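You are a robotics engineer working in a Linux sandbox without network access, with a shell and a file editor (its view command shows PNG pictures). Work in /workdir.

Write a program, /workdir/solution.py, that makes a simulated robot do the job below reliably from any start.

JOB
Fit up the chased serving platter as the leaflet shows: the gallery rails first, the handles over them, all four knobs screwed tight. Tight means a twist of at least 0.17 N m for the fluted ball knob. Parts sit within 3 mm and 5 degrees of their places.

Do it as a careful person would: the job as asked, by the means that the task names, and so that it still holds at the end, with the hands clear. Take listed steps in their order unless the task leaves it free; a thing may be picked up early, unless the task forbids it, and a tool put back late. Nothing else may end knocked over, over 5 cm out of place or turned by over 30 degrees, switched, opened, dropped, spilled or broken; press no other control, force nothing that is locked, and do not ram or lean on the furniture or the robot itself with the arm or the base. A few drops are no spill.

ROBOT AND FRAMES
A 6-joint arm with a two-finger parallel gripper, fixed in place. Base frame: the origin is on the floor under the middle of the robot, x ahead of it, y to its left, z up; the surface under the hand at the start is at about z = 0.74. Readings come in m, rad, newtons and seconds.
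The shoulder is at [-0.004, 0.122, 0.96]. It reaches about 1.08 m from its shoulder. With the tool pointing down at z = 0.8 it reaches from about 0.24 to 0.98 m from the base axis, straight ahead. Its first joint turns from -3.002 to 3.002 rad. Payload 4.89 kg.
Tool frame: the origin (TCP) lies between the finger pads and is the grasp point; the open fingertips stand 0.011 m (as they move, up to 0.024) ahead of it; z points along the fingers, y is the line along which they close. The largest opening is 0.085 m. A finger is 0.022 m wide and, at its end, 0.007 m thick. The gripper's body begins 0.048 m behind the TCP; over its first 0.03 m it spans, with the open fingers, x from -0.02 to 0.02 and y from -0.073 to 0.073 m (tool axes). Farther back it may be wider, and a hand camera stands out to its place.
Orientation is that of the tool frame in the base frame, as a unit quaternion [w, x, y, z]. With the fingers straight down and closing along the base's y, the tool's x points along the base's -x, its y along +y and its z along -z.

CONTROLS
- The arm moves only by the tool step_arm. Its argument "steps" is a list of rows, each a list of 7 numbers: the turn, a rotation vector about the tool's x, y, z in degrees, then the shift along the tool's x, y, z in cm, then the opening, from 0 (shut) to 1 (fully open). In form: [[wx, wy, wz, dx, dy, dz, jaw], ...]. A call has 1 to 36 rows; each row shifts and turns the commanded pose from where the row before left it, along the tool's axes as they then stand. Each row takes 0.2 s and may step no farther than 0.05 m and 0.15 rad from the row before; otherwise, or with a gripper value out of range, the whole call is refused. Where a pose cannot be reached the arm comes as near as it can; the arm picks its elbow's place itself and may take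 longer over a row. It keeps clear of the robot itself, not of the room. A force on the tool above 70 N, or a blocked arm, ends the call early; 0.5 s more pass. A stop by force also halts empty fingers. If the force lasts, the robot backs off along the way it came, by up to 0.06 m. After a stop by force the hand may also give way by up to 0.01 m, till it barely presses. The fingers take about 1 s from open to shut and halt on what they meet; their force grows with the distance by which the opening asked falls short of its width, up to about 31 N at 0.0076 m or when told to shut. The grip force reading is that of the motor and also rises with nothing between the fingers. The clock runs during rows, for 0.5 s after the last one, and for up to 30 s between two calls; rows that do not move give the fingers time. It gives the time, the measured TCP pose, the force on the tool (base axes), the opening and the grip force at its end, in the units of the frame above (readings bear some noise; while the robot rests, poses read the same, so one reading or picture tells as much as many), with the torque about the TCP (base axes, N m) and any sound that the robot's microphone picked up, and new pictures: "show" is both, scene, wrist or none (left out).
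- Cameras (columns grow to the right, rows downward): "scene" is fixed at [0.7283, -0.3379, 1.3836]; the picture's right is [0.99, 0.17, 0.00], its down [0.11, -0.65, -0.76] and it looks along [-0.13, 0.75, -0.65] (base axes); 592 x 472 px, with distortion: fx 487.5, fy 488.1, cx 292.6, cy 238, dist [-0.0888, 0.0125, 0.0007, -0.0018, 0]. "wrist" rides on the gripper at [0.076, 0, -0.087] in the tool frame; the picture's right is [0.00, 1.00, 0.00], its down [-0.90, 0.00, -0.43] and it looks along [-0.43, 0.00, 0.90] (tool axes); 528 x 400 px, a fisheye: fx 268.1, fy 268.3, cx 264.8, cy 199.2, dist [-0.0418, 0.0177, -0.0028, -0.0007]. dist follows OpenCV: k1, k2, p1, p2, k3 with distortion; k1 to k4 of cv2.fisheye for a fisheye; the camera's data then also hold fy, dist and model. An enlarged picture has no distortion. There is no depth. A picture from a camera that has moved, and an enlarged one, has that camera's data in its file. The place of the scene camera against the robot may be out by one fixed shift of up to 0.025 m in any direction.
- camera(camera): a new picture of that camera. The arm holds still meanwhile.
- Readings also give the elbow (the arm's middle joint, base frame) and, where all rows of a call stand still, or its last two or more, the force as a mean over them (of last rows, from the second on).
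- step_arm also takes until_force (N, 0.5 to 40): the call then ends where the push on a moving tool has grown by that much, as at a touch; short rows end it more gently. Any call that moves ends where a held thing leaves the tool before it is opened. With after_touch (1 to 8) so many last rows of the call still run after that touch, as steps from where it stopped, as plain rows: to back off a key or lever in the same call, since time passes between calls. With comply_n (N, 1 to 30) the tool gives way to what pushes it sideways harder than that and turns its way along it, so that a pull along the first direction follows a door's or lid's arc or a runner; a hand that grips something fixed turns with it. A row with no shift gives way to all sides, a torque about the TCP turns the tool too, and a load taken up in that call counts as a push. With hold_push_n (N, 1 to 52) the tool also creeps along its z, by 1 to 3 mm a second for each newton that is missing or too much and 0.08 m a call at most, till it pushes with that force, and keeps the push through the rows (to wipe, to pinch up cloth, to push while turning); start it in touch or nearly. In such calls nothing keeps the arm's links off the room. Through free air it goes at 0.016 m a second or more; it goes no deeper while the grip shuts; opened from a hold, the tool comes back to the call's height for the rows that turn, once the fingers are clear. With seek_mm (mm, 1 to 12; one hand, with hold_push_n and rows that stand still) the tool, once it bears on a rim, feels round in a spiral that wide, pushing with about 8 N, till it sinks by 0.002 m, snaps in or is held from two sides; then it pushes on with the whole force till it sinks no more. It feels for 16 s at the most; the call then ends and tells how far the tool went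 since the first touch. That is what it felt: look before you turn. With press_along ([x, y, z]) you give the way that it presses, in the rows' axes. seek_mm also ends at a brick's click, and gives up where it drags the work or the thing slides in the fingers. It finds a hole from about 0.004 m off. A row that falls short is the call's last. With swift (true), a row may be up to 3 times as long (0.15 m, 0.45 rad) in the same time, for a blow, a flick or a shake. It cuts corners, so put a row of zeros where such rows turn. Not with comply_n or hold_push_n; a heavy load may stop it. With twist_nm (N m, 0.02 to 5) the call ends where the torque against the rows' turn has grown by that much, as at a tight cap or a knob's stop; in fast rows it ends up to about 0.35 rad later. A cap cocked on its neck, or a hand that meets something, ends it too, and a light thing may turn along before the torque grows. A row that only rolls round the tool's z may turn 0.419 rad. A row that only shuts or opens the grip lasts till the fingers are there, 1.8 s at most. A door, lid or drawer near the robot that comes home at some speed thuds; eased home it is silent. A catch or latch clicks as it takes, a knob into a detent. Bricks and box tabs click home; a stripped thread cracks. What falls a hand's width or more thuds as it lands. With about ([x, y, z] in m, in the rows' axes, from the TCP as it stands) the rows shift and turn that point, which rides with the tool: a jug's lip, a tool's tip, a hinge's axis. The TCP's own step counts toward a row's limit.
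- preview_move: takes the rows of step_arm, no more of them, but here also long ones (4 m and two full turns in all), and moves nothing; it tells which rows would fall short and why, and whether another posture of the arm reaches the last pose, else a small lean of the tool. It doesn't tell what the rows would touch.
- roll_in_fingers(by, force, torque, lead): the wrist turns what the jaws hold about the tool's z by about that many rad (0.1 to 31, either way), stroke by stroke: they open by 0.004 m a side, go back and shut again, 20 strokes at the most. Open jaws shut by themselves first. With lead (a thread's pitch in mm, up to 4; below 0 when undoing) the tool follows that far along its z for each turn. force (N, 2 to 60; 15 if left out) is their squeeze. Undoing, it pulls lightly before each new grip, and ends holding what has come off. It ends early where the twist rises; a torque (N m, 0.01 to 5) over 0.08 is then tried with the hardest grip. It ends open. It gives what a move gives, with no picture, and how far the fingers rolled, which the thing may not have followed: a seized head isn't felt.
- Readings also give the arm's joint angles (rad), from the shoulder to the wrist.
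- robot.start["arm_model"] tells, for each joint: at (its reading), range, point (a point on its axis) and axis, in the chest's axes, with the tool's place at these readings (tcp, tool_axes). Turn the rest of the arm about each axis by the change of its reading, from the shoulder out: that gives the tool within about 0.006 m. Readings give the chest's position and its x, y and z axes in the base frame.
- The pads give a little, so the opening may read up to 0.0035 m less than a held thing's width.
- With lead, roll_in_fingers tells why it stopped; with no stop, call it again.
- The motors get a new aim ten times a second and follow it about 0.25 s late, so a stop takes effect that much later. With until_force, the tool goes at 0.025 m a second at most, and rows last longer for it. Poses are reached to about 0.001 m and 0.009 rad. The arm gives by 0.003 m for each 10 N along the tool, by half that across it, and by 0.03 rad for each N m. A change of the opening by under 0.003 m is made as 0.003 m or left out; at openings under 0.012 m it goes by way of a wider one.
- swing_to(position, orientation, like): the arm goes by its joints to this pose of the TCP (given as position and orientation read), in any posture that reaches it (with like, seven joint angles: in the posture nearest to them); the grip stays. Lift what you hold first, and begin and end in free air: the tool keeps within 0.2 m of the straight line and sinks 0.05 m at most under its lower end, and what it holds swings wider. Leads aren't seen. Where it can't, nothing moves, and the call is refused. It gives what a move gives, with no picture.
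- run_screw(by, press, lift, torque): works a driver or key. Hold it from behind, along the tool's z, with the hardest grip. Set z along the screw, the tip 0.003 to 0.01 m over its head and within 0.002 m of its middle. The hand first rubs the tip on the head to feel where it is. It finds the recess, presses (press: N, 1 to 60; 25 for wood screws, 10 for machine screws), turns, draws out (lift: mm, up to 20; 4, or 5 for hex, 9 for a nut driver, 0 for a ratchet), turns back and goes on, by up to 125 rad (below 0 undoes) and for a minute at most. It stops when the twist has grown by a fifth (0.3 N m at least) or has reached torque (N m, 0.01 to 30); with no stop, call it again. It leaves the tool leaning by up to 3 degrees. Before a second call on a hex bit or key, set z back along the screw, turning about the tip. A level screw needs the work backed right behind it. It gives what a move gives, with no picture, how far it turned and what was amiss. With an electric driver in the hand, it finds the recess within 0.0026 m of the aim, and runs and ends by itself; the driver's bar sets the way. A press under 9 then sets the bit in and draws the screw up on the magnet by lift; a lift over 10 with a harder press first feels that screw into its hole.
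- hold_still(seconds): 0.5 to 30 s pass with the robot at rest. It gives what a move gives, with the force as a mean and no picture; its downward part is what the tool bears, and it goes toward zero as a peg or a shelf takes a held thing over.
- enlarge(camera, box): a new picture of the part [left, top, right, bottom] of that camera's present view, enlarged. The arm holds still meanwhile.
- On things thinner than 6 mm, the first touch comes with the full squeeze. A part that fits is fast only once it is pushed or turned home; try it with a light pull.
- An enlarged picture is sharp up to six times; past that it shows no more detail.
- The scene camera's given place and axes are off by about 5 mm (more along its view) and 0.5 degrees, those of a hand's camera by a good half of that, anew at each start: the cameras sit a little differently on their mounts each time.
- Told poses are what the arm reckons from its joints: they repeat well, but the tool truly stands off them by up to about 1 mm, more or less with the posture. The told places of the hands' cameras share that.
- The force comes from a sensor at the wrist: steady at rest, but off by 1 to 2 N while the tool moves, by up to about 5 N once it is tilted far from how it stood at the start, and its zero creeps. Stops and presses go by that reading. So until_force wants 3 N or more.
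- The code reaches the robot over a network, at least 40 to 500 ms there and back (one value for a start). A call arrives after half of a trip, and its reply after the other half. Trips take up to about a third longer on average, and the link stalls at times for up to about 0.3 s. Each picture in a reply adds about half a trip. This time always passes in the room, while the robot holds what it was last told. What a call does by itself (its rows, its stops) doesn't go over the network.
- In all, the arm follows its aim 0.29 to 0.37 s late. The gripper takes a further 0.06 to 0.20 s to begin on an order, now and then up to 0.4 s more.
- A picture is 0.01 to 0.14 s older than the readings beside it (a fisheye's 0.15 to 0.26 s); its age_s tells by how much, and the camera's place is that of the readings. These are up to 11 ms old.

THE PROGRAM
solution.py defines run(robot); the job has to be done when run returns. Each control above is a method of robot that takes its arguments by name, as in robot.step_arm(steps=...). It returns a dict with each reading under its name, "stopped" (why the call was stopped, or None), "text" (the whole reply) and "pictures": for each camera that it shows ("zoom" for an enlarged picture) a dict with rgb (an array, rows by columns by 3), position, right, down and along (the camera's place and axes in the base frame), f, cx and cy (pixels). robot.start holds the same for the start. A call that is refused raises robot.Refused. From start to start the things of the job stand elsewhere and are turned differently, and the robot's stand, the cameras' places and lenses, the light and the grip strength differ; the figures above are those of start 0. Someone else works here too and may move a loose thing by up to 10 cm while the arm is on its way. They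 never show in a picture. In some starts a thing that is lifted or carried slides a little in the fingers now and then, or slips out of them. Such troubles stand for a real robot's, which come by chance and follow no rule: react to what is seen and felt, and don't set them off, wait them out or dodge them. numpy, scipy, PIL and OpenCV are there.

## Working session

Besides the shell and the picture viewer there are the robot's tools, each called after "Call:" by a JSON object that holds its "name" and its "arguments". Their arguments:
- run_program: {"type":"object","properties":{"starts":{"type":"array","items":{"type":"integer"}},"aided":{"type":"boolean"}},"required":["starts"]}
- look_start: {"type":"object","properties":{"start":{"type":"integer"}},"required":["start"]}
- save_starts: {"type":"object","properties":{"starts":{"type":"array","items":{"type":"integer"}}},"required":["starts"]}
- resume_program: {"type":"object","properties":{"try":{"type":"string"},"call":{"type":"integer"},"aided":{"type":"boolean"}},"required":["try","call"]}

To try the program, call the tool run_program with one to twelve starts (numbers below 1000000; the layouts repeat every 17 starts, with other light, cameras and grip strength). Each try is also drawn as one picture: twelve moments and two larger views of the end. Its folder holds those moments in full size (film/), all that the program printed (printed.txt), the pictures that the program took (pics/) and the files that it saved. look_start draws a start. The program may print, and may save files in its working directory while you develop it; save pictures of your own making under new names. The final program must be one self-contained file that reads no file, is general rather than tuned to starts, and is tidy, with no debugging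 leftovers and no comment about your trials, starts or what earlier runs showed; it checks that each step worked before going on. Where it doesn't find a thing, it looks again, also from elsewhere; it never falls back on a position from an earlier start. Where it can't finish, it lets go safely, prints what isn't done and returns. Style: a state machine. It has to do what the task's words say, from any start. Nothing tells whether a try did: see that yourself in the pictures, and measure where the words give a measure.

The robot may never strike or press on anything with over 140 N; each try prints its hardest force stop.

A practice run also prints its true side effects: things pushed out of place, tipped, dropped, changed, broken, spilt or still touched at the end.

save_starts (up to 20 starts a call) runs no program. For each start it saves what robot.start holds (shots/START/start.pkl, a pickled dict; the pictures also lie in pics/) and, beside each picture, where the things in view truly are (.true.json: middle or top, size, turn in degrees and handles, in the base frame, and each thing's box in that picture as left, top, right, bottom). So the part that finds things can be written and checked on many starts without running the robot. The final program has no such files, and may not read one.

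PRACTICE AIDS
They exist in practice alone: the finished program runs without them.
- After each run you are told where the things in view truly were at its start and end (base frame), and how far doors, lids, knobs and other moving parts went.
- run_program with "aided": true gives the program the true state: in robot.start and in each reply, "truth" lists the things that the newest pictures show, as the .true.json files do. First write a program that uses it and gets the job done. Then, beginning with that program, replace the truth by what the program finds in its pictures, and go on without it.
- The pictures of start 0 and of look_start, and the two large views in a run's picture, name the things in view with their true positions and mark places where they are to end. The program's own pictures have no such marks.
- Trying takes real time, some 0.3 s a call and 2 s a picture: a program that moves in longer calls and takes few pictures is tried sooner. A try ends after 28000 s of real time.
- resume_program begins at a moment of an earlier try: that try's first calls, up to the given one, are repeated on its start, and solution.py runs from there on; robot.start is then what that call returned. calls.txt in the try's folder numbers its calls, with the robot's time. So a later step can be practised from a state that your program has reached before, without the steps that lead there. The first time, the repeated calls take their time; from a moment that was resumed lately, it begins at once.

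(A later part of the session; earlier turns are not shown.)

```bash
cd /workdir && ls && wc -l src/* && grep -E "dropped|RIGHTED|TROUBLE|lying" runs/014_*/trace.txt | cut -c1-220 | head -120
```

```text
build.py
dev.py
exp1.py
exp2.py
exp3.py
head0.py
head1.py
head2.py
load.py
mont.py
pics
rec.py
replay.py
runs
shots
show.py
solution.py
src
start0
t1.py
t10.py
t11.py
t12.py
t13.py
t14.py
t15.py
t16.py
t17.py
t18.py
t19.py
t2.py
t20.py
t21.py
t22.py
t3.py
t4.py
t5.py
t6.py
t7.py
t8.py
t9.py
tail_survey.py
tmp
tr.sh
vis0.py
  192 src/10_base.py
  268 src/30_fine.py
   87 src/35_knob.py
  104 src/36_coarse.py
  223 src/40_robot.py
  146 src/50_inspect.py
   77 src/60_plan.py
  396 src/70_job.py
 1493 total
runs/014_start56/trace.txt:dropped rail [0.6159 0.2046 0.8726]
runs/014_start56/trace.txt:RIGHTED rail
runs/014_start56/trace.txt:dropped handle [0.5599 0.3898 0.8945]
runs/014_start56/trace.txt:RIGHTED handle
runs/014_start56/trace.txt:dropped knob [0.3107 0.3922 0.8695]
runs/014_start57/trace.txt:dropped rail [0.4759 0.3607 0.8747]
runs/014_start57/trace.txt:RIGHTED rail
runs/014_start57/trace.txt:dropped handle [0.8178 0.0913 0.8939]
runs/014_start57/trace.txt:RIGHTED handle
runs/014_start57/trace.txt:dropped knob [0.7151 0.3427 0.8687]
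runs/014_start57/trace.txt:RIGHTED knob
runs/014_start58/trace.txt:dropped rail [0.5715 0.4018 0.8727]
runs/014_start58/trace.txt:RIGHTED rail
runs/014_start58/trace.txt:dropped handle [0.5023 0.424  0.8964]
runs/014_start58/trace.txt:RIGHTED handle
runs/014_start58/trace.txt:dropped knob [0.751  0.2814 0.8695]
runs/014_start58/trace.txt:RIGHTED knob
runs/014_start61/trace.txt:lying rail 4 [0.67, 0.45, 0.7, 0.46] [0.4328 0.4982 0.7594] [-0.74  0.67 -0.  ] [ 7.96 -7.78 -2.21]
runs/014_start61/trace.txt:TROUBLE the rail does not come up [0.4176 0.5111 0.8212]
runs/014_start61/trace.txt:dropped rail [0.4301 0.4741 0.8735]
runs/014_start61/trace.txt:RIGHTED rail
runs/014_start61/trace.txt:dropped handle [0.7067 0.2213 0.895 ]
runs/014_start61/trace.txt:lying handle 2 [0.55, 0.55] [0.7128 0.2087 0.7611] [ 0.56 -0.82 -0.11] [-0.3977 -0.3227  0.7566]
runs/014_start61/trace.txt:lying handle 0 [None, None] [0.7309 0.1499 0.7574] [-0.23 -0.97 -0.11] [0. 0. 0.]
runs/014_start61/trace.txt:RIGHTED handle
runs/014_start61/trace.txt:dropped knob [0.5767 0.5099 0.8697]
runs/014_start61/trace.txt:RIGHTED knob
runs/014_start62/trace.txt:dropped rail [0.6677 0.4419 0.873 ]
runs/014_start62/trace.txt:RIGHTED rail
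runs/014_start62/trace.txt:dropped handle [0.7661 0.3298 0.8949]
runs/014_start62/trace.txt:lying handle 2 [0.54, 0.56] [0.776  0.3206 0.7613] [ 0.72 -0.69 -0.11] [-0.0949  0.4406  0.8849]
runs/014_start62/trace.txt:lying handle 0 [None, None] [0.7866 0.2706 0.7578] [ 0.46 -0.88 -0.11] [0. 0. 0.]
runs/014_start62/trace.txt:RIGHTED handle
runs/014_start62/trace.txt:dropped knob [0.4934 0.5401 0.8686]
runs/014_start62/trace.txt:RIGHTED knob
runs/014_start65/trace.txt:dropped rail [0.4985 0.607  0.8733]
runs/014_start65/trace.txt:lying rail 4 [0.69, 0.42, 0.69, 0.46] [0.5492 0.5926 0.7555] [-0.72  0.69 -0.  ] [ 0.69 -0.02 -4.46]
runs/014_start65/trace.txt:TROUBLE the fingers missed the rail [0.5373 0.604  0.7851]
runs/014_start65/trace.txt:lying rail 3 [0.68, 0.41, 0.69, 0.45] [0.5492 0.5925 0.7558] [-0.72  0.69  0.  ] [-0.36  0.92 -4.16]
runs/014_start65/trace.txt:TROUBLE the fingers missed the rail [0.5377 0.6027 0.7851]
runs/014_start65/trace.txt:lying rail 3 [0.67, 0.41, 0.69, 0.43] [0.5491 0.5924 0.756 ] [-0.72  0.69  0.  ] [-0.46  0.84 -4.03]
runs/014_start65/trace.txt:TROUBLE the fingers missed the rail [0.5383 0.6031 0.785 ]
runs/014_start65/trace.txt:lying rail 3 [0.67, 0.4, 0.68, 0.42] [0.5491 0.5925 0.7563] [-0.72  0.69  0.  ] [-0.47  1.   -3.73]
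runs/014_start65/trace.txt:TROUBLE the fingers missed the rail [0.5387 0.6019 0.7851]
runs/014_start65/trace.txt:lying rail 3 [0.69, 0.4, 0.69, 0.43] [0.549  0.5926 0.7559] [-0.72  0.69  0.  ] [-0.56  1.04 -4.09]
runs/014_start65/trace.txt:TROUBLE the fingers missed the rail [0.5379 0.6026 0.7848]
runs/014_start65/trace.txt:lying rail 3 [0.69, 0.4, 0.67, 0.4] [0.5492 0.5927 0.756 ] [-0.72  0.69 -0.  ] [ 8.81  9.64 -4.05]
runs/014_start65/trace.txt:TROUBLE the fingers missed the rail [0.5374 0.6035 0.7852]
runs/014_start65/trace.txt:lying rail 4 [0.69, 0.4, 0.69, 0.43] [0.5489 0.5926 0.7561] [-0.72  0.69  0.  ] [-0.64  1.05 -3.93]
runs/014_start65/trace.txt:TROUBLE the fingers missed the rail [0.5374 0.6027 0.7851]
runs/014_start65/trace.txt:lying rail 4 [0.68, 0.42, 0.69, 0.45] [0.5492 0.5927 0.7564] [-0.72  0.69  0.  ] [ 0.    1.5  -3.62]
runs/014_start65/trace.txt:TROUBLE the fingers missed the rail [0.5381 0.6039 0.785 ]
runs/014_start65/trace.txt:lying rail 3 [0.68, 0.42, 0.69, 0.43] [0.549  0.5925 0.7556] [-0.72  0.69  0.  ] [-0.54  0.99 -4.44]
runs/014_start65/trace.txt:TROUBLE the fingers missed the rail [0.5366 0.6041 0.7852]
runs/014_start65/trace.txt:lying rail 4 [0.69, 0.4, 0.68, 0.43] [0.5491 0.5927 0.7562] [-0.72  0.69  0.  ] [-0.45  1.2  -3.84]
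```

```bash
cd /workdir && cat src/70_job.py
```

```text
# ---------------------------------------------------------------- the job

TIGHT = 0.25                    # N m with which the knobs are pulled up
PITCH = 0.00125                 # how far a knob travels in one turn
PATIENCE = 14                   # how often a state may be entered for one seat


class State(Enum):
    BEGIN = auto()
    SURVEY = auto()
    INSPECT = auto()
    CHOOSE = auto()
    LOCATE = auto()
    GRASP = auto()
    PUT_DOWN = auto()
    ALIGN = auto()
    SLIP_ON = auto()
    START_THREAD = auto()
    SCREW = auto()
    UNSCREW = auto()
    RECOVER = auto()
    FINISH = auto()


class Job:
    """The state machine. Each state is the method of its name, and gives the next state."""

    def __init__(self, robot):
        self.robot, self.arm = robot, Arm(robot)
        self.bench = self.inspector = self.platter = None
        self.seats = ([Seat(RAIL, (0, 1)), Seat(RAIL, (2, 3)), Seat(HANDLE, (1, 2)), Seat(HANDLE, (3, 0))]
                      + [Seat(KNOB, (k,)) for k in range(4)])
        self.loose = []         # (score, part) of what the last survey showed and has not been taken up yet
        self.seat = None        # the seat in work
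        self.part = None        # the part for it
        self.held = None        # that part's pose in the tool's axes, while it is in the fingers
        self.taken = None       # how it showed there just after the fingers had shut
        self.tight = False      # whether the knob on the seat in work has taken the full twist
        self.stale = True       # whether things may have moved since the last survey
        self.trouble = None
        self.visits = Counter()

    def run(self):
        state = State.BEGIN
        while state is not State.FINISH and self.visits[state] < PATIENCE:
            self.visits[state] += 1
            trace("==", state.name, self.arm.reading["clock"], len(self.robot.log))  #dbg
            if self.arm.reading["clock"] > LIMIT: break  #dbg
            try:
                state = getattr(self, state.name.lower())()
            except (Trouble, self.robot.Refused) as trouble:
                trace("TROUBLE", trouble, self.arm.pose.p)  #dbg
                self.trouble, state = trouble, State.RECOVER
        self.finish()

    # ------------------------------------------------------------ helpers

    @property
    def hang(self):
        """How far the fingers, or what they hold, reach below the TCP."""
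        return max(FINGERTIP, np.linalg.norm(self.held.p[1:])) if self.held else FINGERTIP

    def holding(self):
        return self.held is not None and self.arm.reading["width"] > 0.5 * self.part.kind.width

    def tops(self):
        """For each stud, the kind of the uppermost part that is fitted on it."""
        tops = dict.fromkeys(range(4))
        tops.update({k: seat.kind for seat in self.seats if seat.filled for k in seat.studs})
        return tops

    def fitted(self):
        return [seat.part(self.platter) for seat in self.seats if seat.filled]

    def obstacles(self):
        """Points on all that is known to stand about, but for the part in work."""
        x, y = np.meshgrid(*(np.linspace(-size / 2, size / 2, 20) for size in PLATE_SIZE))
        points = [self.platter.at(np.column_stack([x.ravel(), y.ravel(), 0 * x.ravel() - STUD_HEIGHT]))]
        points += [self.platter.at(stroke(tip, tip - STUD_HEIGHT * UP, 5)) for tip in STUDS]
        points += [part.points() for part in self.fitted() + [part for score, part in self.loose if score > 0.5]]
        return np.vstack(points)

    def overhang(self, seat):
        """How far the platter's feet under a seat stand out over the board's edge."""
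        feet = self.bench.board.local(self.platter.at(STUDS[list(seat.studs)]))[:, :2]
        return (np.abs(feet) - BOARD_SIZE / 2).max()

    def tool_at_seat(self):
        """The pose of the tool with the held part on its seat, the way round that is easiest for the arm."""
        seat = self.seat.part(self.platter).pose
        yaws = np.arange(24) * np.pi / 12 if self.seat.kind is KNOB else (0, np.pi)
        tools = [seat.nudged([0, 0, 0, 0, 0, yaw]) * self.held.inverse() for yaw in yaws]
        return min(tools, key=lambda tool: abs(self.arm.roll_of(tool)))

    def depth(self):
        """How far the held part's foot is below the studs' tips."""
        return -self.platter.local(self.arm.pose.at(self.held.p))[2]

    def back_off(self):
        """Draw the held part up off the studs, to try again."""
        if self.arm.feel(self.arm.aim.shifted((self.depth() + 0.01) * self.platter.R[:, 2]), 8):
            self.let_go()
            raise Trouble(f"the {self.seat.kind.name} does not come off the studs")
        self.stale = self.seat.kind is KNOB or self.visits[State.ALIGN] % 2 == 0
        return State.PUT_DOWN if self.stale else State.ALIGN

    def feel_for_stud(self, free):
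        """Lower the held knob bit by bit. Its countersink pushes it toward the stud, so go with any sideways push."""
        axis = self.platter.R[:, 2]
        step, drift = -0.004 * axis, 0 * axis
        for _ in range(16):
            push = self.arm.nudge(step) - free
            borne = push @ axis
            across = push - borne * axis
            trace("  feel", 1e3 * self.depth(), push @ self.arm.pose.R)  #dbg
            if not self.holding():
                raise Trouble("the knob slipped")
            if borne > 1 and np.linalg.norm(across) > 0.3 + 0.08 * borne and unit(across) @ drift > -0.3:
                drift = unit(across)
                step = 0.001 * drift
            elif borne < 3.5 and self.depth() < 0.006:
                step = -0.001 * axis
            else:
                return

    def let_go(self, by=0.012):
        """Open the fingers a little and draw them off along their length."""
        self.held = None
        self.arm.grip(min(MAX_OPENING, self.arm.reading["width"] + by))
        self.arm.move(self.arm.aim.nudged([0, 0, -0.03, 0, 0, 0]), step=0.01)

    def clear_view(self):
        """Lift the empty hand and open it wide, so that the camera sees between the fingers."""
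        self.arm.move(self.bench.above(self.arm.aim))
        self.arm.grip(MAX_OPENING)

    def reach_round_knob(self, offset):
        """Bring the open fingers down round the knob that sits on the seat in work, offset from its place."""
        self.part = self.seat.part(self.platter.shifted(self.platter.R @ offset))
        self.held = Pose(np.array([0, 0, KNOB.hold[1]]), tool_axes(0))
        tool = self.tool_at_seat().shifted(offset[2] * self.platter.R[:, 2])
        self.held, self.arm.opening = None, KNOB.width + 0.011
        self.bench.travel(tool)
        if self.arm.feel(tool, 5):
            raise Trouble("the fingers do not get round the knob")

    # ------------------------------------------------------------ states

    def begin(self):
        """Find the board, and come in over it at the height at which the hand starts."""
        reading = self.robot.start if self.visits[State.BEGIN] == 1 else self.robot.camera(camera="scene")
        board = find_board(reading["pictures"]["scene"])
        if board is None:
            return State.BEGIN
        self.bench = Bench(self.arm, board)
        self.inspector = Inspector(self.robot, self.arm, self.bench)
        self.arm.move(Pose(board.at([-0.1, 0, self.arm.pose.p[2] - board.p[2]]), self.arm.pose.R))
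        return State.SURVEY

    def survey(self):
        """Find the platter and the loose parts, roughly."""
        self.clear_view()
        platter, self.loose = self.inspector.survey()
        trace([(p.kind.name[0], round(s, 2), p.pose.p[:2].round(3).tolist()) for s, p in self.loose])  #dbg
        if platter is None:
            return State.SURVEY
        flipped = self.platter and platter.R[:, 0] @ self.platter.R[:, 0] < 0
        self.platter = platter.nudged([0, 0, 0, 0, 0, np.pi if flipped else 0])
        self.stale = False
        return State.INSPECT

    def inspect(self):
        """Measure the platter, and see whether the seat in work holds its part as it should."""
        seat, tops = self.seat, self.tops()
        if seat and seat.kind is KNOB:
            del tops[seat.studs[0]]
        elif seat:
            tops.update(dict.fromkeys(seat.studs, seat.kind))
        self.clear_view()
        platter = self.inspector.platter(self.platter, tops, (-0.7, 0.0, 0.7)[self.visits[State.INSPECT] % 3])
        if platter is None:
            return State.SURVEY
        self.platter = platter
        self.bench.make_room(platter.at(np.vstack(rectangle(PLATE_SIZE, 1))))
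        offsets = seat and self.inspector.on_seat(seat, platter)
        if offsets is None or np.abs(offsets[:, :2]).max() > 0.0025:
            return State.SURVEY if self.stale else State.CHOOSE
        home = np.abs(offsets[:, 2]).max() < 0.0025
        if seat.kind is KNOB and not (home and self.tight):
            self.reach_round_knob(offsets[0] * UP)
            return State.UNSCREW if self.tight else State.SCREW
        if not home:
            return State.SURVEY if self.stale else State.CHOOSE
        seat.filled, self.seat, self.tight, self.stale = True, None, False, False
        self.visits.clear()
        return State.CHOOSE

    def choose(self):
        """Take the next empty seat in the leaflet's order, and the likeliest part for it.

        Of like seats, the one that is best borne by the board comes first, so that the platter does not tip.
        """
        empty = [seat for seat in self.seats if not seat.filled]
        if not empty:
            return State.FINISH
        self.seat = self.seat or min((seat for seat in empty if seat.kind is empty[0].kind), key=self.overhang)
        self.loose = [(score, part) for score, part in self.loose
                      if not any(other.kind is part.kind and np.linalg.norm((other.pose.p - part.pose.p)[:2]) < 0.025
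                                 for other in self.fitted())]
        fitting = [k for k, (_, part) in enumerate(self.loose) if part.kind is self.seat.kind]
        if not fitting:
            return State.SURVEY
        self.part = self.loose.pop(max(fitting, key=lambda k: self.loose[k][0]))[1]
        return State.LOCATE

    def locate(self):
        """Measure the part from close by."""
        self.clear_view()
        self.part = self.inspector.part(self.part)
        if self.part is None:
            return State.CHOOSE
        self.bench.make_room(self.part.points())
        return State.GRASP

    def grasp(self):
        """Take the part and lift it."""
        arm, part = self.arm, self.part
        grip = plan_grip(self.bench, part, self.obstacles())
        arm.opening = grip.opening
        self.bench.travel(grip.tool)
        moved = np.zeros(3) if part.lying else self.inspector.glimpse(part, 0.008)
        if moved is None or np.linalg.norm(moved) > 0.0025:
            return State.LOCATE
        arm.move(grip.tool.nudged([0, 0, -0.045, 0, 0, 0]))
        if arm.feel(grip.tool, 6):
            trace("touched on the way down", 1e3 * grip.tool.local(arm.pose.p), arm.reading["ft_force"])  #dbg
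            if grip.tool.local(arm.pose.p)[2] < -0.009:
                return State.LOCATE
            arm.move(arm.aim.nudged([0, 0, -0.0015, 0, 0, 0]))
        held = arm.pose.inverse() * part.pose
        width = arm.grip(0.0)
        trace("grip", width, arm.reading["finger_force"], arm.reading["ft_force"], held.p * 1e3, grip.square, round(np.degrees(angle_between(grip.tool.R[:, 2], -UP))))  #dbg
        self.held = held.shifted([0, -held.p[1] if grip.square else 0, 0])
        if not self.holding():
            raise Trouble(f"the fingers missed the {part.kind.name}")
        self.taken = self.inspector.glimpse(Part(part.kind, arm.pose * self.held), 0.006) if grip.square else None
        if arm.feel(arm.aim.shifted(0.02 * UP), 10):
            self.let_go()
            raise Trouble(f"the {part.kind.name} does not come up")
        return State.PUT_DOWN if self.taken is None else State.ALIGN

    def put_down(self):
        """Set the held part down on the felt, turned toward upright, to take it up anew."""
        arm, kind = self.arm, self.part.kind
        tool = plan_rest(self.bench, kind, self.held, self.obstacles())
        trace("rest", 1e3 * self.bench.board.local(tool.p), tool.R[:, 2], arm.roll_of(tool))  #dbg
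        self.bench.travel(Pose(tool.p, turn(-swing_of(tool.R[:, 2])) @ tool.R), self.hang, kind is not KNOB)
        self.bench.travel(tool, self.hang)
        touched = arm.feel(tool.shifted(-0.004 * UP), 4)
        trace("down", touched, 1e3 * (arm.pose.p - tool.p), arm.reading["ft_force"])  #dbg
        self.part, self.held = Part(kind, arm.pose * self.held), None
        arm.grip(arm.reading["width"] + 0.006)
        arm.move(arm.aim.shifted(0.001 * UP - 0.012 * tool.R[:, 2] * [1, 1, 0]), step=0.002)
        self.let_go(0.003)
        return State.SURVEY if self.stale else State.LOCATE

    def align(self):
        """Carry the part over its seat, measure both again, and bring it down to just over the studs."""
        arm, kind = self.arm, self.seat.kind
        tool = self.tool_at_seat()
        near = max(self.seat.studs, key=lambda k: tool.local(self.platter.at(STUDS[k]))[0])
        inward = 0.035 * np.sign(tool.local(self.platter.p)[1])
        studs, asides, spread = {RAIL: ([near, 3 - near], [(0, inward, 0)], BARELY),
                                 HANDLE: (self.seat.studs, [(-0.05, inward, 0)], BARELY),
                                 KNOB: ([near], [(0, -0.05, 0), (0, 0.05, 0)], UNTURNED)}[kind]
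        seen = []
        for aside in asides:
            self.bench.travel(Pose(tool.at(aside), tool.R), self.hang, kind is not KNOB)
            seen += self.inspector.studs_from_here(self.platter, {k: self.tops()[k] for k in studs})
        platter, _, kept = fit_pose(self.platter, STUDS, seen, spread)
        trace("check", len(kept), [s and round(s.score, 2) for _, s in seen], 1e3 * (platter.p - self.platter.p), np.degrees(rotvec_of(self.platter.R.T @ platter.R)))  #dbg
        self.stale = not kept or not platter.near(self.platter, 0.004, 0.02)
        shows = self.inspector.glimpse(Part(kind, arm.pose * self.held), 0.008)
        if self.stale or shows is None or np.linalg.norm(shows - self.taken) > 0.001:
            return State.PUT_DOWN
        correction = shows * [1, 0, 0]
        self.platter, self.held, self.taken = platter, self.held.shifted(correction), shows - correction
        entry = self.tool_at_seat().shifted((0.005 - kind.seat) * platter.R[:, 2])
        arm.move(self.bench.above(entry, self.hang))
        if arm.feel(entry, 6):
            raise Trouble("something is in the way over the studs")
        arm.settle(entry)
        trace("entry", 1e3 * (arm.pose.p - entry.p), np.degrees(rotvec_of(entry.R.T @ arm.pose.R)), arm.reading["ft_force"])  #dbg
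        return State.START_THREAD if kind is KNOB else State.SLIP_ON

    def slip_on(self):
        """Lower a rail or a handle over its two studs."""
        arm, full = self.arm, -self.seat.kind.seat
        for _ in range(3):
            touched = arm.feel(arm.aim.shifted((self.depth() - full) * self.platter.R[:, 2]), 7, step=0.002)
            trace("slip", touched, 1e3 * (full - self.depth()), arm.reading["ft_force"], arm.reading["moment"])  #dbg
            if not self.holding():
                raise Trouble(f"the {self.seat.kind.name} slipped")
            if self.depth() > full - 0.003:
                break
        if self.depth() < 0.6 * full:
            return self.back_off()
        self.let_go()
        self.stale = True
        return State.INSPECT

    def start_thread(self):
        """Set the knob on its stud and give it a first turn. It is let go only if it then holds against a light pull."""
        arm, axis, entry = self.arm, self.platter.R[:, 2], self.arm.aim
        for x, y in ((0, 0), (1, 0), (-1, 0), (0, 1), (0, -1)):
            arm.settle(entry.nudged([0.0025 * x, 0.0025 * y, 0, 0, 0, 0]))
            free = arm.nudge(0 * axis)
            self.feel_for_stud(free)
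            trace("knob on", (x, y), 1e3 * self.depth(), 1e3 * entry.local(arm.pose.p)[:2], 1e3 * self.held.p[:2], 1e3 * self.taken[:2])  #dbg
            if self.depth() > 0.002:
                arm.drive([arm.aim.swung(-2.0 * axis, arm.aim.at(self.held.p)).shifted(-PITCH / 3 * axis)], 1.0, twist_nm=0.15)
                trace("first turn", 1e3 * self.depth(), arm.reading["stopped"], arm.reading["ft_force"], arm.reading["moment"])  #dbg
            while self.depth() > -0.001:
                pull = (free - arm.nudge(0.001 * axis)) @ axis
                trace("  pull", pull, 1e3 * self.depth())  #dbg
                if pull > 1.4:
                    arm.nudge(-0.001 * axis)
                    self.part = Part(KNOB, arm.pose * self.held)
                    return State.SCREW
            arm.move(arm.aim.shifted(0.004 * axis))
        return self.back_off()

    def screw(self):
        """Turn the knob till it is tight."""
        arm, axis = self.arm, self.platter.R[:, 2]
        self.held, self.stale = None, True
        start, rolled, why = arm.aim, 0.0, ""
        way = self.platter.local(self.part.pose.p)[2] - KNOB.seat
        while not why and rolled < 10 * 2 * np.pi:
            arm.settle(start.shifted(-axis * min(rolled / (2 * np.pi) * PITCH, way + 0.001)))
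            more, why = arm.roll(by=7.0, force=15, torque=TIGHT, lead=1000 * PITCH)
            rolled += more
            trace("roll", round(rolled, 1), arm.reading["strokes"], 1e3 * start.local(arm.pose.p), round(np.degrees(angle_between(arm.pose.R[:, 2], -axis)), 1), round(arm.roll_of(arm.pose), 2), why)  #dbg
        self.tight = "rose to the torque" in why
        self.let_go(0.003)
        return State.INSPECT

    def unscrew(self):
        """Take off a knob that has gone tight too high up."""
        arm, self.tight = self.arm, False
        for _ in range(4):
            more, why = arm.roll(by=-14.0, force=15, torque=2 * TIGHT, lead=-1000 * PITCH)
            trace("undo", more, why, arm.reading["width"], arm.reading["finger_force"])  #dbg
            if arm.reading["width"] < KNOB.width + 0.002:
                arm.grip(0.0)
                self.held = Pose(np.array([0, 0, KNOB.hold[1]]), tool_axes(0))
                self.back_off()
                return State.PUT_DOWN
        raise Trouble("a knob is stuck on its stud")

    def recover(self):
        """After a stop, a slip or a miss: get clear, and start again from what is there."""
        self.stale = True
        self.arm.drive([self.arm.aim], 1.0)
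        if self.holding():
            return State.PUT_DOWN
        self.let_go()
        return State.SURVEY

    def finish(self):
        """Put down what is still held, take the hand away and tell what is not done."""
        for step in (self.free_hand, self.withdraw):
            try:
                step()
            except (Trouble, self.robot.Refused) as trouble:
                self.trouble = trouble
        undone = Counter(seat.kind.name for seat in self.seats if not seat.filled)
        if undone:
            print("Not fitted:", ", ".join(f"{count} x {name}" for name, count in undone.items()))
            print("Last trouble:", self.trouble or "something was not found, or did not go on")
        else:
            print("The platter is fitted up.")

    def free_hand(self):
        if self.holding():
            self.put_down()

    def withdraw(self):
        if self.bench:
            self.bench.travel(Pose(self.bench.board.at([-0.1, 0, 0.25]), tool_axes(self.bench.yaw)), self.hang)


def run(robot):
    Job(robot).run()
```

```bash
cd /workdir && cat src/10_base.py src/36_coarse.py src/50_inspect.py
```

```text
"""Fit up the serving platter: two gallery rails, two handles over them, four knobs screwed tight.

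The hand camera finds and measures everything; the scene camera only tells where the felt board is.
The job is run by a state machine (class Job) that checks each step before it goes on.
All lengths are in metres, all angles in radians, all places in the base frame.
"""
from collections import Counter
from dataclasses import dataclass
from enum import Enum, auto

import cv2
import numpy as np
from scipy.ndimage import map_coordinates, maximum_filter
from scipy.optimize import least_squares, minimize
from scipy.spatial import cKDTree
from scipy.spatial.transform import Rotation

# ---------------------------------------------------------------- the kit

TABLE_Z = 0.74
BOARD_SIZE = np.array([0.30, 0.76])
BOARD_THICK = 0.010
PLATE_SIZE = np.array([0.28, 0.18])
STUDS = np.array([[1, 1, 0], [-1, 1, 0], [-1, -1, 0], [1, -1, 0]]) * [0.122, 0.072, 0]
STUD_HEIGHT = 0.0355            # from the plate's top to a stud's tip
PLATTER_HEIGHT = 0.0495         # from its feet to a stud's tip
STUD_RADIUS = 0.003
TIP_RADIUS = 0.002              # the flat end of a stud
HOLE_RADIUS = 0.0036            # the hole of an eye, seen from above
SINK_RADIUS = 0.0046            # the same hole from below, where it is countersunk
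FOOT_RINGS = (0.0095, 0.00435)  # the rim of a knob's foot, and the mouth of its hole

UP = np.array([0.0, 0.0, 1.0])
ASKEW = np.array([0.6, 0.8, 0.01])      # a direction that nothing is likely to lie along


@dataclass(frozen=True)
class Kind:
    """A kind of part. Its origin is the middle of its foot, its x runs from eye to eye and its z is up."""
    name: str
    span: float                 # from eye to eye
    rim: float                  # the radius of an eye, or of a knob
    top: float                  # the height of an eye's top face, or of a knob's middle
    seat: float                 # the height of its foot above the studs' tips, once fitted
    hold: tuple                 # where the TCP is when it is held, as (x, z)
    width: float                # what the fingers read on it
    opening: float              # the opening with which it is taken
    profile: tuple              # of an eye or a knob, as (radius, height above top) in millimetres


RAIL = Kind("rail", 0.244, 0.0087, 0.018, -0.0355, (-0.027, 0.028), 0.0032, 0.026, ((8.7, -18), (8.7, 0)))
HANDLE = Kind("handle", 0.144, 0.0107, 0.007, -0.0175, (0.0, 0.050), 0.0125, 0.034, ((10.7, -7), (10.7, 0)))
KNOB = Kind("knob", 0.0, 0.0125, 0.0118, -0.0105, (0.0, 0.0245), 0.0249, 0.040,
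            ((9.1, -11.8), (11.9, -7.4), (12.5, 1.1), (11.0, 6.2), (6.7, 10.2), (3.9, 11.8)))

# a handle's arch, and the thick piece at its crown
ARCH = np.array([[0.030 * np.cos(a), 0, 0.022 + 0.021 * np.sin(a)] for a in np.linspace(-0.8, np.pi + 0.8, 40)])
CROWN = np.array([0, 0, 0.043])
CROWN_PROFILE = ((4.5, -15.5), (6.1, -11.5), (6.1, 11.5), (4.5, 15.5))


# ---------------------------------------------------------------- geometry

def unit(v):
    return v / np.linalg.norm(v, axis=-1, keepdims=True)


def wrap(angle, period=2 * np.pi):
    return (angle + period / 2) % period - period / 2


def heading(yaw):
    return np.array([np.cos(yaw), np.sin(yaw), 0.0])


def bearing(v):
    return float(np.arctan2(v[1], v[0]))


def turn(rotvec):
    return Rotation.from_rotvec(rotvec).as_matrix()


def rotvec_of(matrix):
    return Rotation.from_matrix(matrix).as_rotvec()


def angle_between(a, b):
    return float(np.arccos(np.clip(unit(a) @ unit(b), -1, 1)))


def frame(x, z):
    """Axes (as columns) with the given z, and x as near to the given one as that allows."""
    z = unit(np.asarray(z, float))
    x = unit(x - z * (x @ z))
    return np.column_stack([x, np.cross(z, x), z])


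def tool_axes(yaw, lean=0.0):
    """Fingers down, the camera behind them as seen along yaw; lean swings the fingertips ahead."""
    return frame(-heading(yaw), heading(yaw) * np.sin(lean) - UP * np.cos(lean))


@dataclass
class Pose:
    p: np.ndarray
    R: np.ndarray

    def __mul__(self, other):
        return Pose(self.at(other.p), self.R @ other.R)

    def at(self, local):
        return self.p + np.asarray(local) @ self.R.T

    def local(self, points):
        return (np.asarray(points) - self.p) @ self.R

    def inverse(self):
        return Pose(-self.p @ self.R, self.R.T)

    def shifted(self, by):
        return Pose(self.p + by, self.R)

    def nudged(self, six):
        """Shifted by six[:3] and turned by six[3:], both in the pose's own axes."""
        return self * Pose(np.asarray(six[:3], float), turn(six[3:]))

    def swung(self, rotvec, pivot):
        return Pose(pivot + turn(rotvec) @ (self.p - pivot), turn(rotvec) @ self.R)

    def near(self, other, distance, angle):
        return (np.linalg.norm(self.p - other.p) <= distance
                and np.linalg.norm(rotvec_of(self.R.T @ other.R)) <= angle)


@dataclass
class Part:
    kind: Kind
    pose: Pose

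    @property
    def features(self):
        """The middles of its eyes' top faces, or a knob's middle."""
        ends = (-0.5, 0.5) if self.kind.span else (0.0,)
        return self.pose.at([[end * self.kind.span, 0, self.kind.top] for end in ends])

    @property
    def model(self):
        return self.pose.local(self.features)

    @property
    def tilt(self):
        return angle_between(self.pose.R[:, 2], UP)

    @property
    def lying(self):
        """Whether a bar is on its side."""
        return self.kind is not KNOB and 0.8 < self.tilt < 2.3

    def turned(self, up):
        """The part turned about its own length, so that its top points along up."""
        axes = frame(self.pose.R[:, 0] + 1e-6 * ASKEW, up + 1e-6 * ASKEW[::-1])
        return Part(self.kind, Pose(self.pose.p + self.kind.top / 2 * (self.pose.R - axes)[:, 2], axes))

    def fallen(self):
        """The bar as it lies once it has fallen over to the side that it leans to. A handle's arch dips a little."""
        return self.turned(unit(self.pose.R[:, 2] * [1, 1, 0] + 1e-6 * ASKEW) - 0.11 * (self.kind is HANDLE) * UP)

    def points(self):
        """Points spread over it, to keep clear of."""
        kind = self.kind
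        ends = np.array([[-0.5, 0, 0], [0.5, 0, 0]]) * kind.span
        points = [circle(Pose(end, np.eye(3)), radius, 12, below=-kind.top - height)
                  for end in ends for radius, height in np.divide(kind.profile, 1000)]
        points += [stroke(*ends + height * UP, 30) for height in (0.0, kind.top)]
        if kind is HANDLE:
            points.append(ARCH)
        return self.pose.at(np.vstack(points))


@dataclass
class Seat:
    """Where a part belongs, in the platter's axes, and on which studs."""
    kind: Kind
    studs: tuple
    filled: bool = False

    def part(self, platter):
        """The part as it lies once it is fitted."""
        tips = STUDS[list(self.studs)]
        along = tips[-1] - tips[0] if self.kind.span else np.array([1.0, 0, 0])
        return Part(self.kind, platter * Pose(tips.mean(0) + self.kind.seat * UP, frame(along, UP)))


def find_board(picture):
    """The felt board's pose from the scene camera, or None."""
    x, y = np.meshgrid(np.arange(-0.2, 1.2, 0.005), np.arange(-1.2, 1.2, 0.005))
    points = np.dstack([x, y, 0 * x + TABLE_Z + BOARD_THICK])
    local = Pose(picture["position"], frame(picture["right"], picture["along"])).local(points)
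    flat = local[..., :2] / np.maximum(local[..., 2:], 1e-3)
    square = np.minimum((flat ** 2).sum(-1, keepdims=True), 1.2)
    flat *= 1 + picture["dist"][0] * square + picture["dist"][1] * square ** 2
    pixels = (flat * picture["f"] + [picture["cx"], picture["cy"]]).astype(np.float32)
    rgb = cv2.remap(cv2.GaussianBlur(picture["rgb"], (0, 0), 1), pixels, None, cv2.INTER_LINEAR).astype(float)
    green = (rgb[..., 1] > 1.03 * rgb[..., ::2].max(-1) + 1) & (np.hypot(x, y) < 1.2)
    green = cv2.morphologyEx(green.astype(np.uint8), cv2.MORPH_OPEN, np.ones((3, 3)))
    if not green.any():
        return None
    _, labels = cv2.connectedComponents(cv2.dilate(green, np.ones((45, 45))))
    felt = (green > 0) & (labels == np.bincount(labels[green > 0]).argmax())
    middle, (width, length), angle = cv2.minAreaRect(points[felt][:, :2].astype(np.float32))
    across = np.radians(angle + (0 if width < length else 90))
    yaw = bearing(middle) + wrap(across - bearing(middle), np.pi)
    return Pose(np.array([*middle, TABLE_Z + BOARD_THICK]), frame(heading(yaw), UP))


def thin_out(found, apart):
    """Of entries (score, point, ...) that lie close together, only the best."""
    kept = []
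    for entry in sorted(found, key=lambda entry: -entry[0]):
        if all(np.linalg.norm(entry[1] - other[1]) > apart for other in kept):
            kept.append(entry)
    return kept


def spot_round_things(views, plane):
    """For each kind, the places near the plane, as (score, point), that look like its eyes or like a knob."""
    found = {RAIL: [], HANDLE: [], KNOB: []}
    cells = plane.at([[x, y, 0] for x in np.arange(-4, 7) * 0.08 for y in np.arange(-9, 10) * 0.08])
    for view in views:
        for cell in cells[view.holds(cells, -20)]:
            patch, gold = (Patch(view, Pose(cell, plane.R), 0.062, 0.0006, mix, crisp=0.5) for mix in (VIVID, GOLD))
            holes = np.maximum(*(patch.match(circle(patch.plane, r, 24), 0.044) for r in (HOLE_RADIUS, SINK_RADIUS)))
            for kind in (RAIL, HANDLE):
                rims = patch.match(circle(patch.plane, kind.rim, 32), 0.044)
                found[kind] += patch.peaks(np.minimum(maximum_filter(rims, 2), holes), 4, least=0.42)
            ball = outline(KNOB.profile, cell, UP, view.camera.p, 48)
            scores = 0.65 * patch.match(ball, 0.044) + 0.35 * gold.match(ball, 0.044, bright=-1)
            found[KNOB] += patch.peaks(scores, 4, least=0.42)
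    return {kind: thin_out(places, 0.016) for kind, places in found.items()}


def pair_eyes(eyes, mosaic, kind):
    """Rough poses, as (score, middle, part), of parts that join two of the eyes by a straight bar."""
    found = []
    for k, (first_score, a) in enumerate(eyes):
        for second_score, b in eyes[:k]:
            if abs(np.linalg.norm(b - a) - kind.span) < 0.013:
                pose = Pose((a + b) / 2 - kind.top * UP, frame(b - a, UP))
                lines = [stroke(*mosaic.plane.p * UP + ([a, b] + side * pose.R[:, 1]) * [1, 1, 0], 24)[2:-2]
                         for side in np.linspace(-0.009, 0.009, 13)]
                bar = np.mean(np.max([mosaic.support(line) for line in lines], axis=0))
                found.append((min(first_score, second_score, bar), pose.p, Part(kind, pose)))
    return [entry for entry in found if entry[0] > 0.42]


def spot_parts(views, plane):
    """Rough poses of all parts that the views seem to show near the plane, as (score, middle, part)."""
    places = spot_round_things(views, plane)
    mosaic = Mosaic(views, plane, 0.6, 0.0015, VIVID)
    bars = pair_eyes(places[RAIL], mosaic, RAIL) + pair_eyes(places[HANDLE], mosaic, HANDLE)
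    eyes = [eye for _, _, part in bars for eye in part.features]
    return bars + [(score, point, Part(KNOB, Pose(point - KNOB.top * UP, np.eye(3)))) for score, point in places[KNOB]
                   if score > 0.62 or all(np.linalg.norm(point - eye) > 0.014 for eye in eyes)]


def side_view(kind):
    """The lines that a bar shows when it lies on its side, as (x, z, 0) in its own axes."""
    if kind is RAIL:
        holes = [circle(Pose(np.array([0.0135 * k, 0, 0]), np.eye(3)), 0.0033 if k % 2 else 0.004, 12) for k in range(-7, 8)]
        return [line + [0, RAIL.top / 2, 0] for line in holes + rectangle(np.array([0.261, RAIL.top]), 0.005)]
    arch = ARCH[:, [0, 2, 1]]
    return ([arch + side * np.cross(unit(np.gradient(arch, axis=0)), UP) for side in (-0.0035, 0.0035)]
            + [stroke(np.array([-0.06, z, 0]), np.array([0.06, z, 0]), 15) for z in (0.0, 0.004)])


def spot_lying_bars(views, plane):
    """Rough poses, as (score, middle, part), of rails and handles that seem to lie on their sides."""
    mosaic, found = Mosaic(views, plane, 0.66, 0.0015, VIVID, sharp=30), []
    for kind, yaws, allowance in ((RAIL, np.arange(0, 180, 1.5), 0.17), (HANDLE, np.arange(0, 360, 4), -0.05)):
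        found += thin_out([(score + allowance, pose.p, Part(kind, pose.nudged([0, 0, 0, -np.pi / 2, 0, 0])))
                           for score, pose in mosaic.search(side_view(kind), np.radians(yaws), count=3)], 0.07)[:2]
    return [entry for entry in found if entry[0] > 0.42]


def spot_platter(views, board):
    """The rough pose of the platter (the middle of its studs' tips), or None."""
    mosaic = Mosaic(views, board.shifted((PLATTER_HEIGHT - STUD_HEIGHT - 0.003) * UP), 0.6, 0.003, GOLD)
    score, pose = mosaic.search(rectangle(PLATE_SIZE, 0.012, 0.015), np.radians(np.arange(0, 180, 2)), bright=True)[0]
    return pose.shifted(STUD_HEIGHT * UP) if score > 0.45 else None


def refine_board(views, board):
    mosaic = Mosaic(views, board, 0.46, 0.002, VIVID)
    score, pose = mosaic.search(rectangle(BOARD_SIZE - 0.002, 0.02), np.radians(np.arange(-4, 4.1, 0.4)))[0]
    return pose if score > 0.35 else board


# ---------------------------------------------------------------- finding and measuring

ANYHOW = (0.03, 0.03, 0.02, 0.1, 0.1, 0.3)      # how far a pose may be off: shifts, then turns
BARELY = (0.002, 0.002, 0.0002, 0.001, 0.001, 0.004)
UNTURNED = (0.01, 0.01, 0.01, 1e-4, 1e-4, 1e-4)
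ENDWISE = (0.03, 0.03, 0.02, 1e-4, 0.2, 0.3)    # two eyes do not tell how a bar is rolled


def fit_standing_bar(guess, views):
    """A bar by its eyes, or None. A rail that shows its countersinks is upside down."""
    kind = guess.kind
    seen = [(k, find_eye(view, guess.features[k], UP, kind.rim, 0.016)) for k, view in views if k < 2]
    pose, _, kept = fit_pose(guess.pose, guess.model, seen, ENDWISE)
    trace(kind.name, len(kept), [s and (round(s.score, 2), round(s.sunk, 2)) for _, s in seen], pose.p, 1e3 * (pose.p - guess.pose.p))  #dbg
    if len(kept) < 3:
        return None
    if kind is RAIL and np.mean([sighting.sunk for _, sighting in kept]) > 0.075:
        pose = pose.nudged([0, 0, kind.top, np.pi, 0, 0])
    return Part(kind, pose)


def fit_lying_bar(guess, views):
    """A rail by the outlines of its ends, or a handle by its arch. None if they do not show."""
    pose, model = guess.pose, np.vstack([guess.model, CROWN])
    for reach in (0.016, 0.004):
        if guess.kind is RAIL:
            seen = [(k, find_outline(view, RAIL.profile, pose.at(model[k]), pose.R[:, 2], reach)) for k, view in views]
        else:
            seen = [(k, find_crown(view, pose, reach)) for k, view in views if k == 2]
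        pose, _, kept = fit_pose(pose, model, seen, ENDWISE if guess.kind is RAIL else UNTURNED)
    trace("lying", guess.kind.name, len(kept), [s and round(s.score, 2) for _, s in seen], pose.p, pose.R[:, 2], 1e3 * (pose.p - guess.pose.p))  #dbg
    return Part(guess.kind, pose) if len(kept) >= max(2, len(seen) - 1) else None


class Inspector:
    """Takes the hand camera to where it can see, and makes poses of what it sees."""

    def __init__(self, robot, arm, bench):
        self.arm, self.bench, self.camera = arm, bench, Camera(robot, arm)
        self.surveys = 0
        self.stud_views = []    # (stud, view) from the newest measurement of the platter

    def survey(self):
        """Look the whole work place over, each time from other places. Gives the platter's and the parts' rough poses."""
        rows, columns = (((-0.11, 0.13), np.linspace(-0.39, 0.39, 4)),
                         ((-0.13, 0.06, 0.24), np.linspace(-0.48, 0.48, 5)))[self.surveys % 2]
        views = []
        for k, row in enumerate(rows):
            for column in columns[::(-1) ** k]:
                target = self.bench.board.at([row, column, 0])
                if self.bench.stand(target, self.bench.yaw, 0.33, 0.04):
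                    views.append(self.camera.look(target, 0.17))
        self.surveys += 1
        board = self.bench.board = refine_board(views, self.bench.board)
        plane = board.shifted(0.01 * UP)
        found = spot_parts(views, plane) + spot_lying_bars(views, plane)
        return spot_platter(views, board), [(score, part) for score, middle, part in found if board.local(middle)[0] < 0.3]

    def platter(self, guess, tops, swing):
        """The platter's exact pose, or None if it is not there. tops tells for some studs what is uppermost on them.

        The first time, more views are taken, and they also tell how the camera sits on the hand.
        """
        first = self.camera.mount is CAMERA
        model = STUDS + np.outer([tops.get(k) is KNOB for k in range(4)], UP) * (KNOB.seat + KNOB.top)
        yaw = self.arm.plane_of(Pose(guess.p, tool_axes(0)))
        self.stud_views = []
        for roll, orbit in [(swing, 0.3), (swing, -0.3)] + first * [(2.1, 0), (0, 0), (-2.1, 0)]:
            if self.bench.stand(guess.p, yaw + roll, 0.3, 0.055, orbit=orbit):
                self.stud_views += [(k, self.camera.look(guess.at(model[k]), 0.034)) for k in range(4)]
        views = [(k, view) for k, view in self.stud_views if k in tops]
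        pose = guess
        for reach in (0.016, 0.003):
            points, axis = pose.at(model), pose.R[:, 2]
            seen = [(k, find_outline(view, KNOB.profile, points[k], axis, reach) if tops[k] is KNOB
                     else find_stud(view, points[k], axis, reach, tops[k])) for k, view in views]
            pose, mount, kept = fit_pose(pose, model, seen, ANYHOW, CAMERA if first else None)
            for _, view in self.stud_views:
                view.mount = mount or view.mount
        trace("platter", len(kept), len(views), pose.p, np.degrees(pose.R[:2, 2]), np.degrees(bearing(pose.R[:, 0])), mount and 1e3 * (mount.p - CAMERA.p))  #dbg
        if len(kept) < max(5, 0.6 * len(views)) or len({k for k, _ in kept}) < 3:
            return None
        self.camera.mount = mount or self.camera.mount
        return pose

    def on_seat(self, seat, platter):
        """How far each eye of a part, or a knob, is off its seat, in the platter's axes. None if no part shows there."""
        part, axis = seat.part(platter), platter.R[:, 2]
        seen = [(n, find_outline(view, KNOB.profile, point + 0.003 * axis, axis, 0.007) if seat.kind is KNOB
                 else find_rim(view, point, axis, seat.kind.rim, 0.005))
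                for n, point in enumerate(part.features) for k, view in self.stud_views if k == seat.studs[n]]
        pose, _, kept = fit_pose(part.pose, part.model, seen, ENDWISE)
        offsets = (pose.at(part.model) - part.features) @ platter.R
        trace("on seat", len(kept), [s and round(s.score, 2) for _, s in seen], np.round(1e3 * offsets, 1).tolist())  #dbg
        return offsets if len(kept) >= 2 * len(seat.studs) else None

    def studs_from_here(self, platter, tops):
        """Sightings of the studs named in tops, from where the hand is."""
        tips = platter.at(STUDS)
        return [(k, find_stud(self.camera.look(tips[k], 0.022), tips[k], platter.R[:, 2], 0.0045, under))
                for k, under in tops.items()]

    def part(self, guess):
        """A part's exact pose, or None if it is not about where it is thought to be."""
        return self.knob(guess) if guess.kind is KNOB else self.bar(guess)

    def bar(self, guess):
        """A rail or a handle. One that was last known to lean may have stood up, or fallen on that side."""
        kind, standing, lying = guess.kind, guess.turned(UP), guess.fallen()
        leans, middle = guess.tilt > 0.15, standing.features.mean(0)
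        marks = [*standing.features] + [lying.pose.at(CROWN)] * (leans and kind is HANDLE)
        yaw = self.bench.easy_yaw(bearing(guess.pose.R[:, 0]), middle)
        views = [(k, self.camera.look(mark, 0.03 if k < 2 else 0.055)) for side in (0.05, -0.05)
                 if self.bench.stand(middle, yaw, 0.12 + 0.6 * kind.span, kind.span / 2 - 0.03, side)
                 for k, mark in enumerate(marks)]
        return fit_standing_bar(standing, views) or (fit_lying_bar(lying, views) if leans else None)

    def knob(self, guess):
        middle = guess.features[0]
        yaw = self.arm.plane_of(Pose(middle, tool_axes(0)))
        views = [self.camera.look(middle, 0.032) for back, side in ((0.07, 0.06), (-0.01, 0), (0.07, -0.06))
                 if self.bench.stand(middle, yaw, 0.2, back, side)]
        if len(views) < 2:
            return None
        middle, axis, score = find_knob(views, middle, 0.016)
        trace("knob", round(score, 2), middle, axis, 1e3 * (middle - guess.features[0]))  #dbg
        if score < 0.35:
            return None
        axis = UP if angle_between(axis, UP) < 0.6 else axis
        return Part(KNOB, Pose(middle - KNOB.top * axis, frame(ASKEW, axis)))

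    def glimpse(self, part, reach):
        """How far a knob, or the eye of a bar nearest the camera, shows from where it should be, in the tool's axes.

        One view does not tell its distance, so it is taken to lie as far along the tool as it should. None if not seen.
        """
        point = max(part.features, key=lambda feature: self.arm.pose.local(feature)[0])
        view, axis = self.camera.look(point, part.kind.rim + reach), part.pose.R[:, 2]
        if part.kind is KNOB:
            sighting = find_outline(view, KNOB.profile, point, axis, reach)
        else:
            sighting = find_eye(view, point, axis * np.sign(axis[2]), part.kind.rim, reach)
        trace("glimpse", sighting and (round(sighting.score, 2), (1e3 * (view.tool.local(view.onto(sighting.point, point, view.tool.R[:, 2])) - self.arm.pose.local(point))).round(2).tolist()[:2], round(1e3 * (view.tool.local(sighting.point) - self.arm.pose.local(point))[2], 1)), self.arm.reading["width"])  #dbg
        return sighting and view.tool.local(view.onto(sighting.point, point, view.tool.R[:, 2])) - self.arm.pose.local(point)
```

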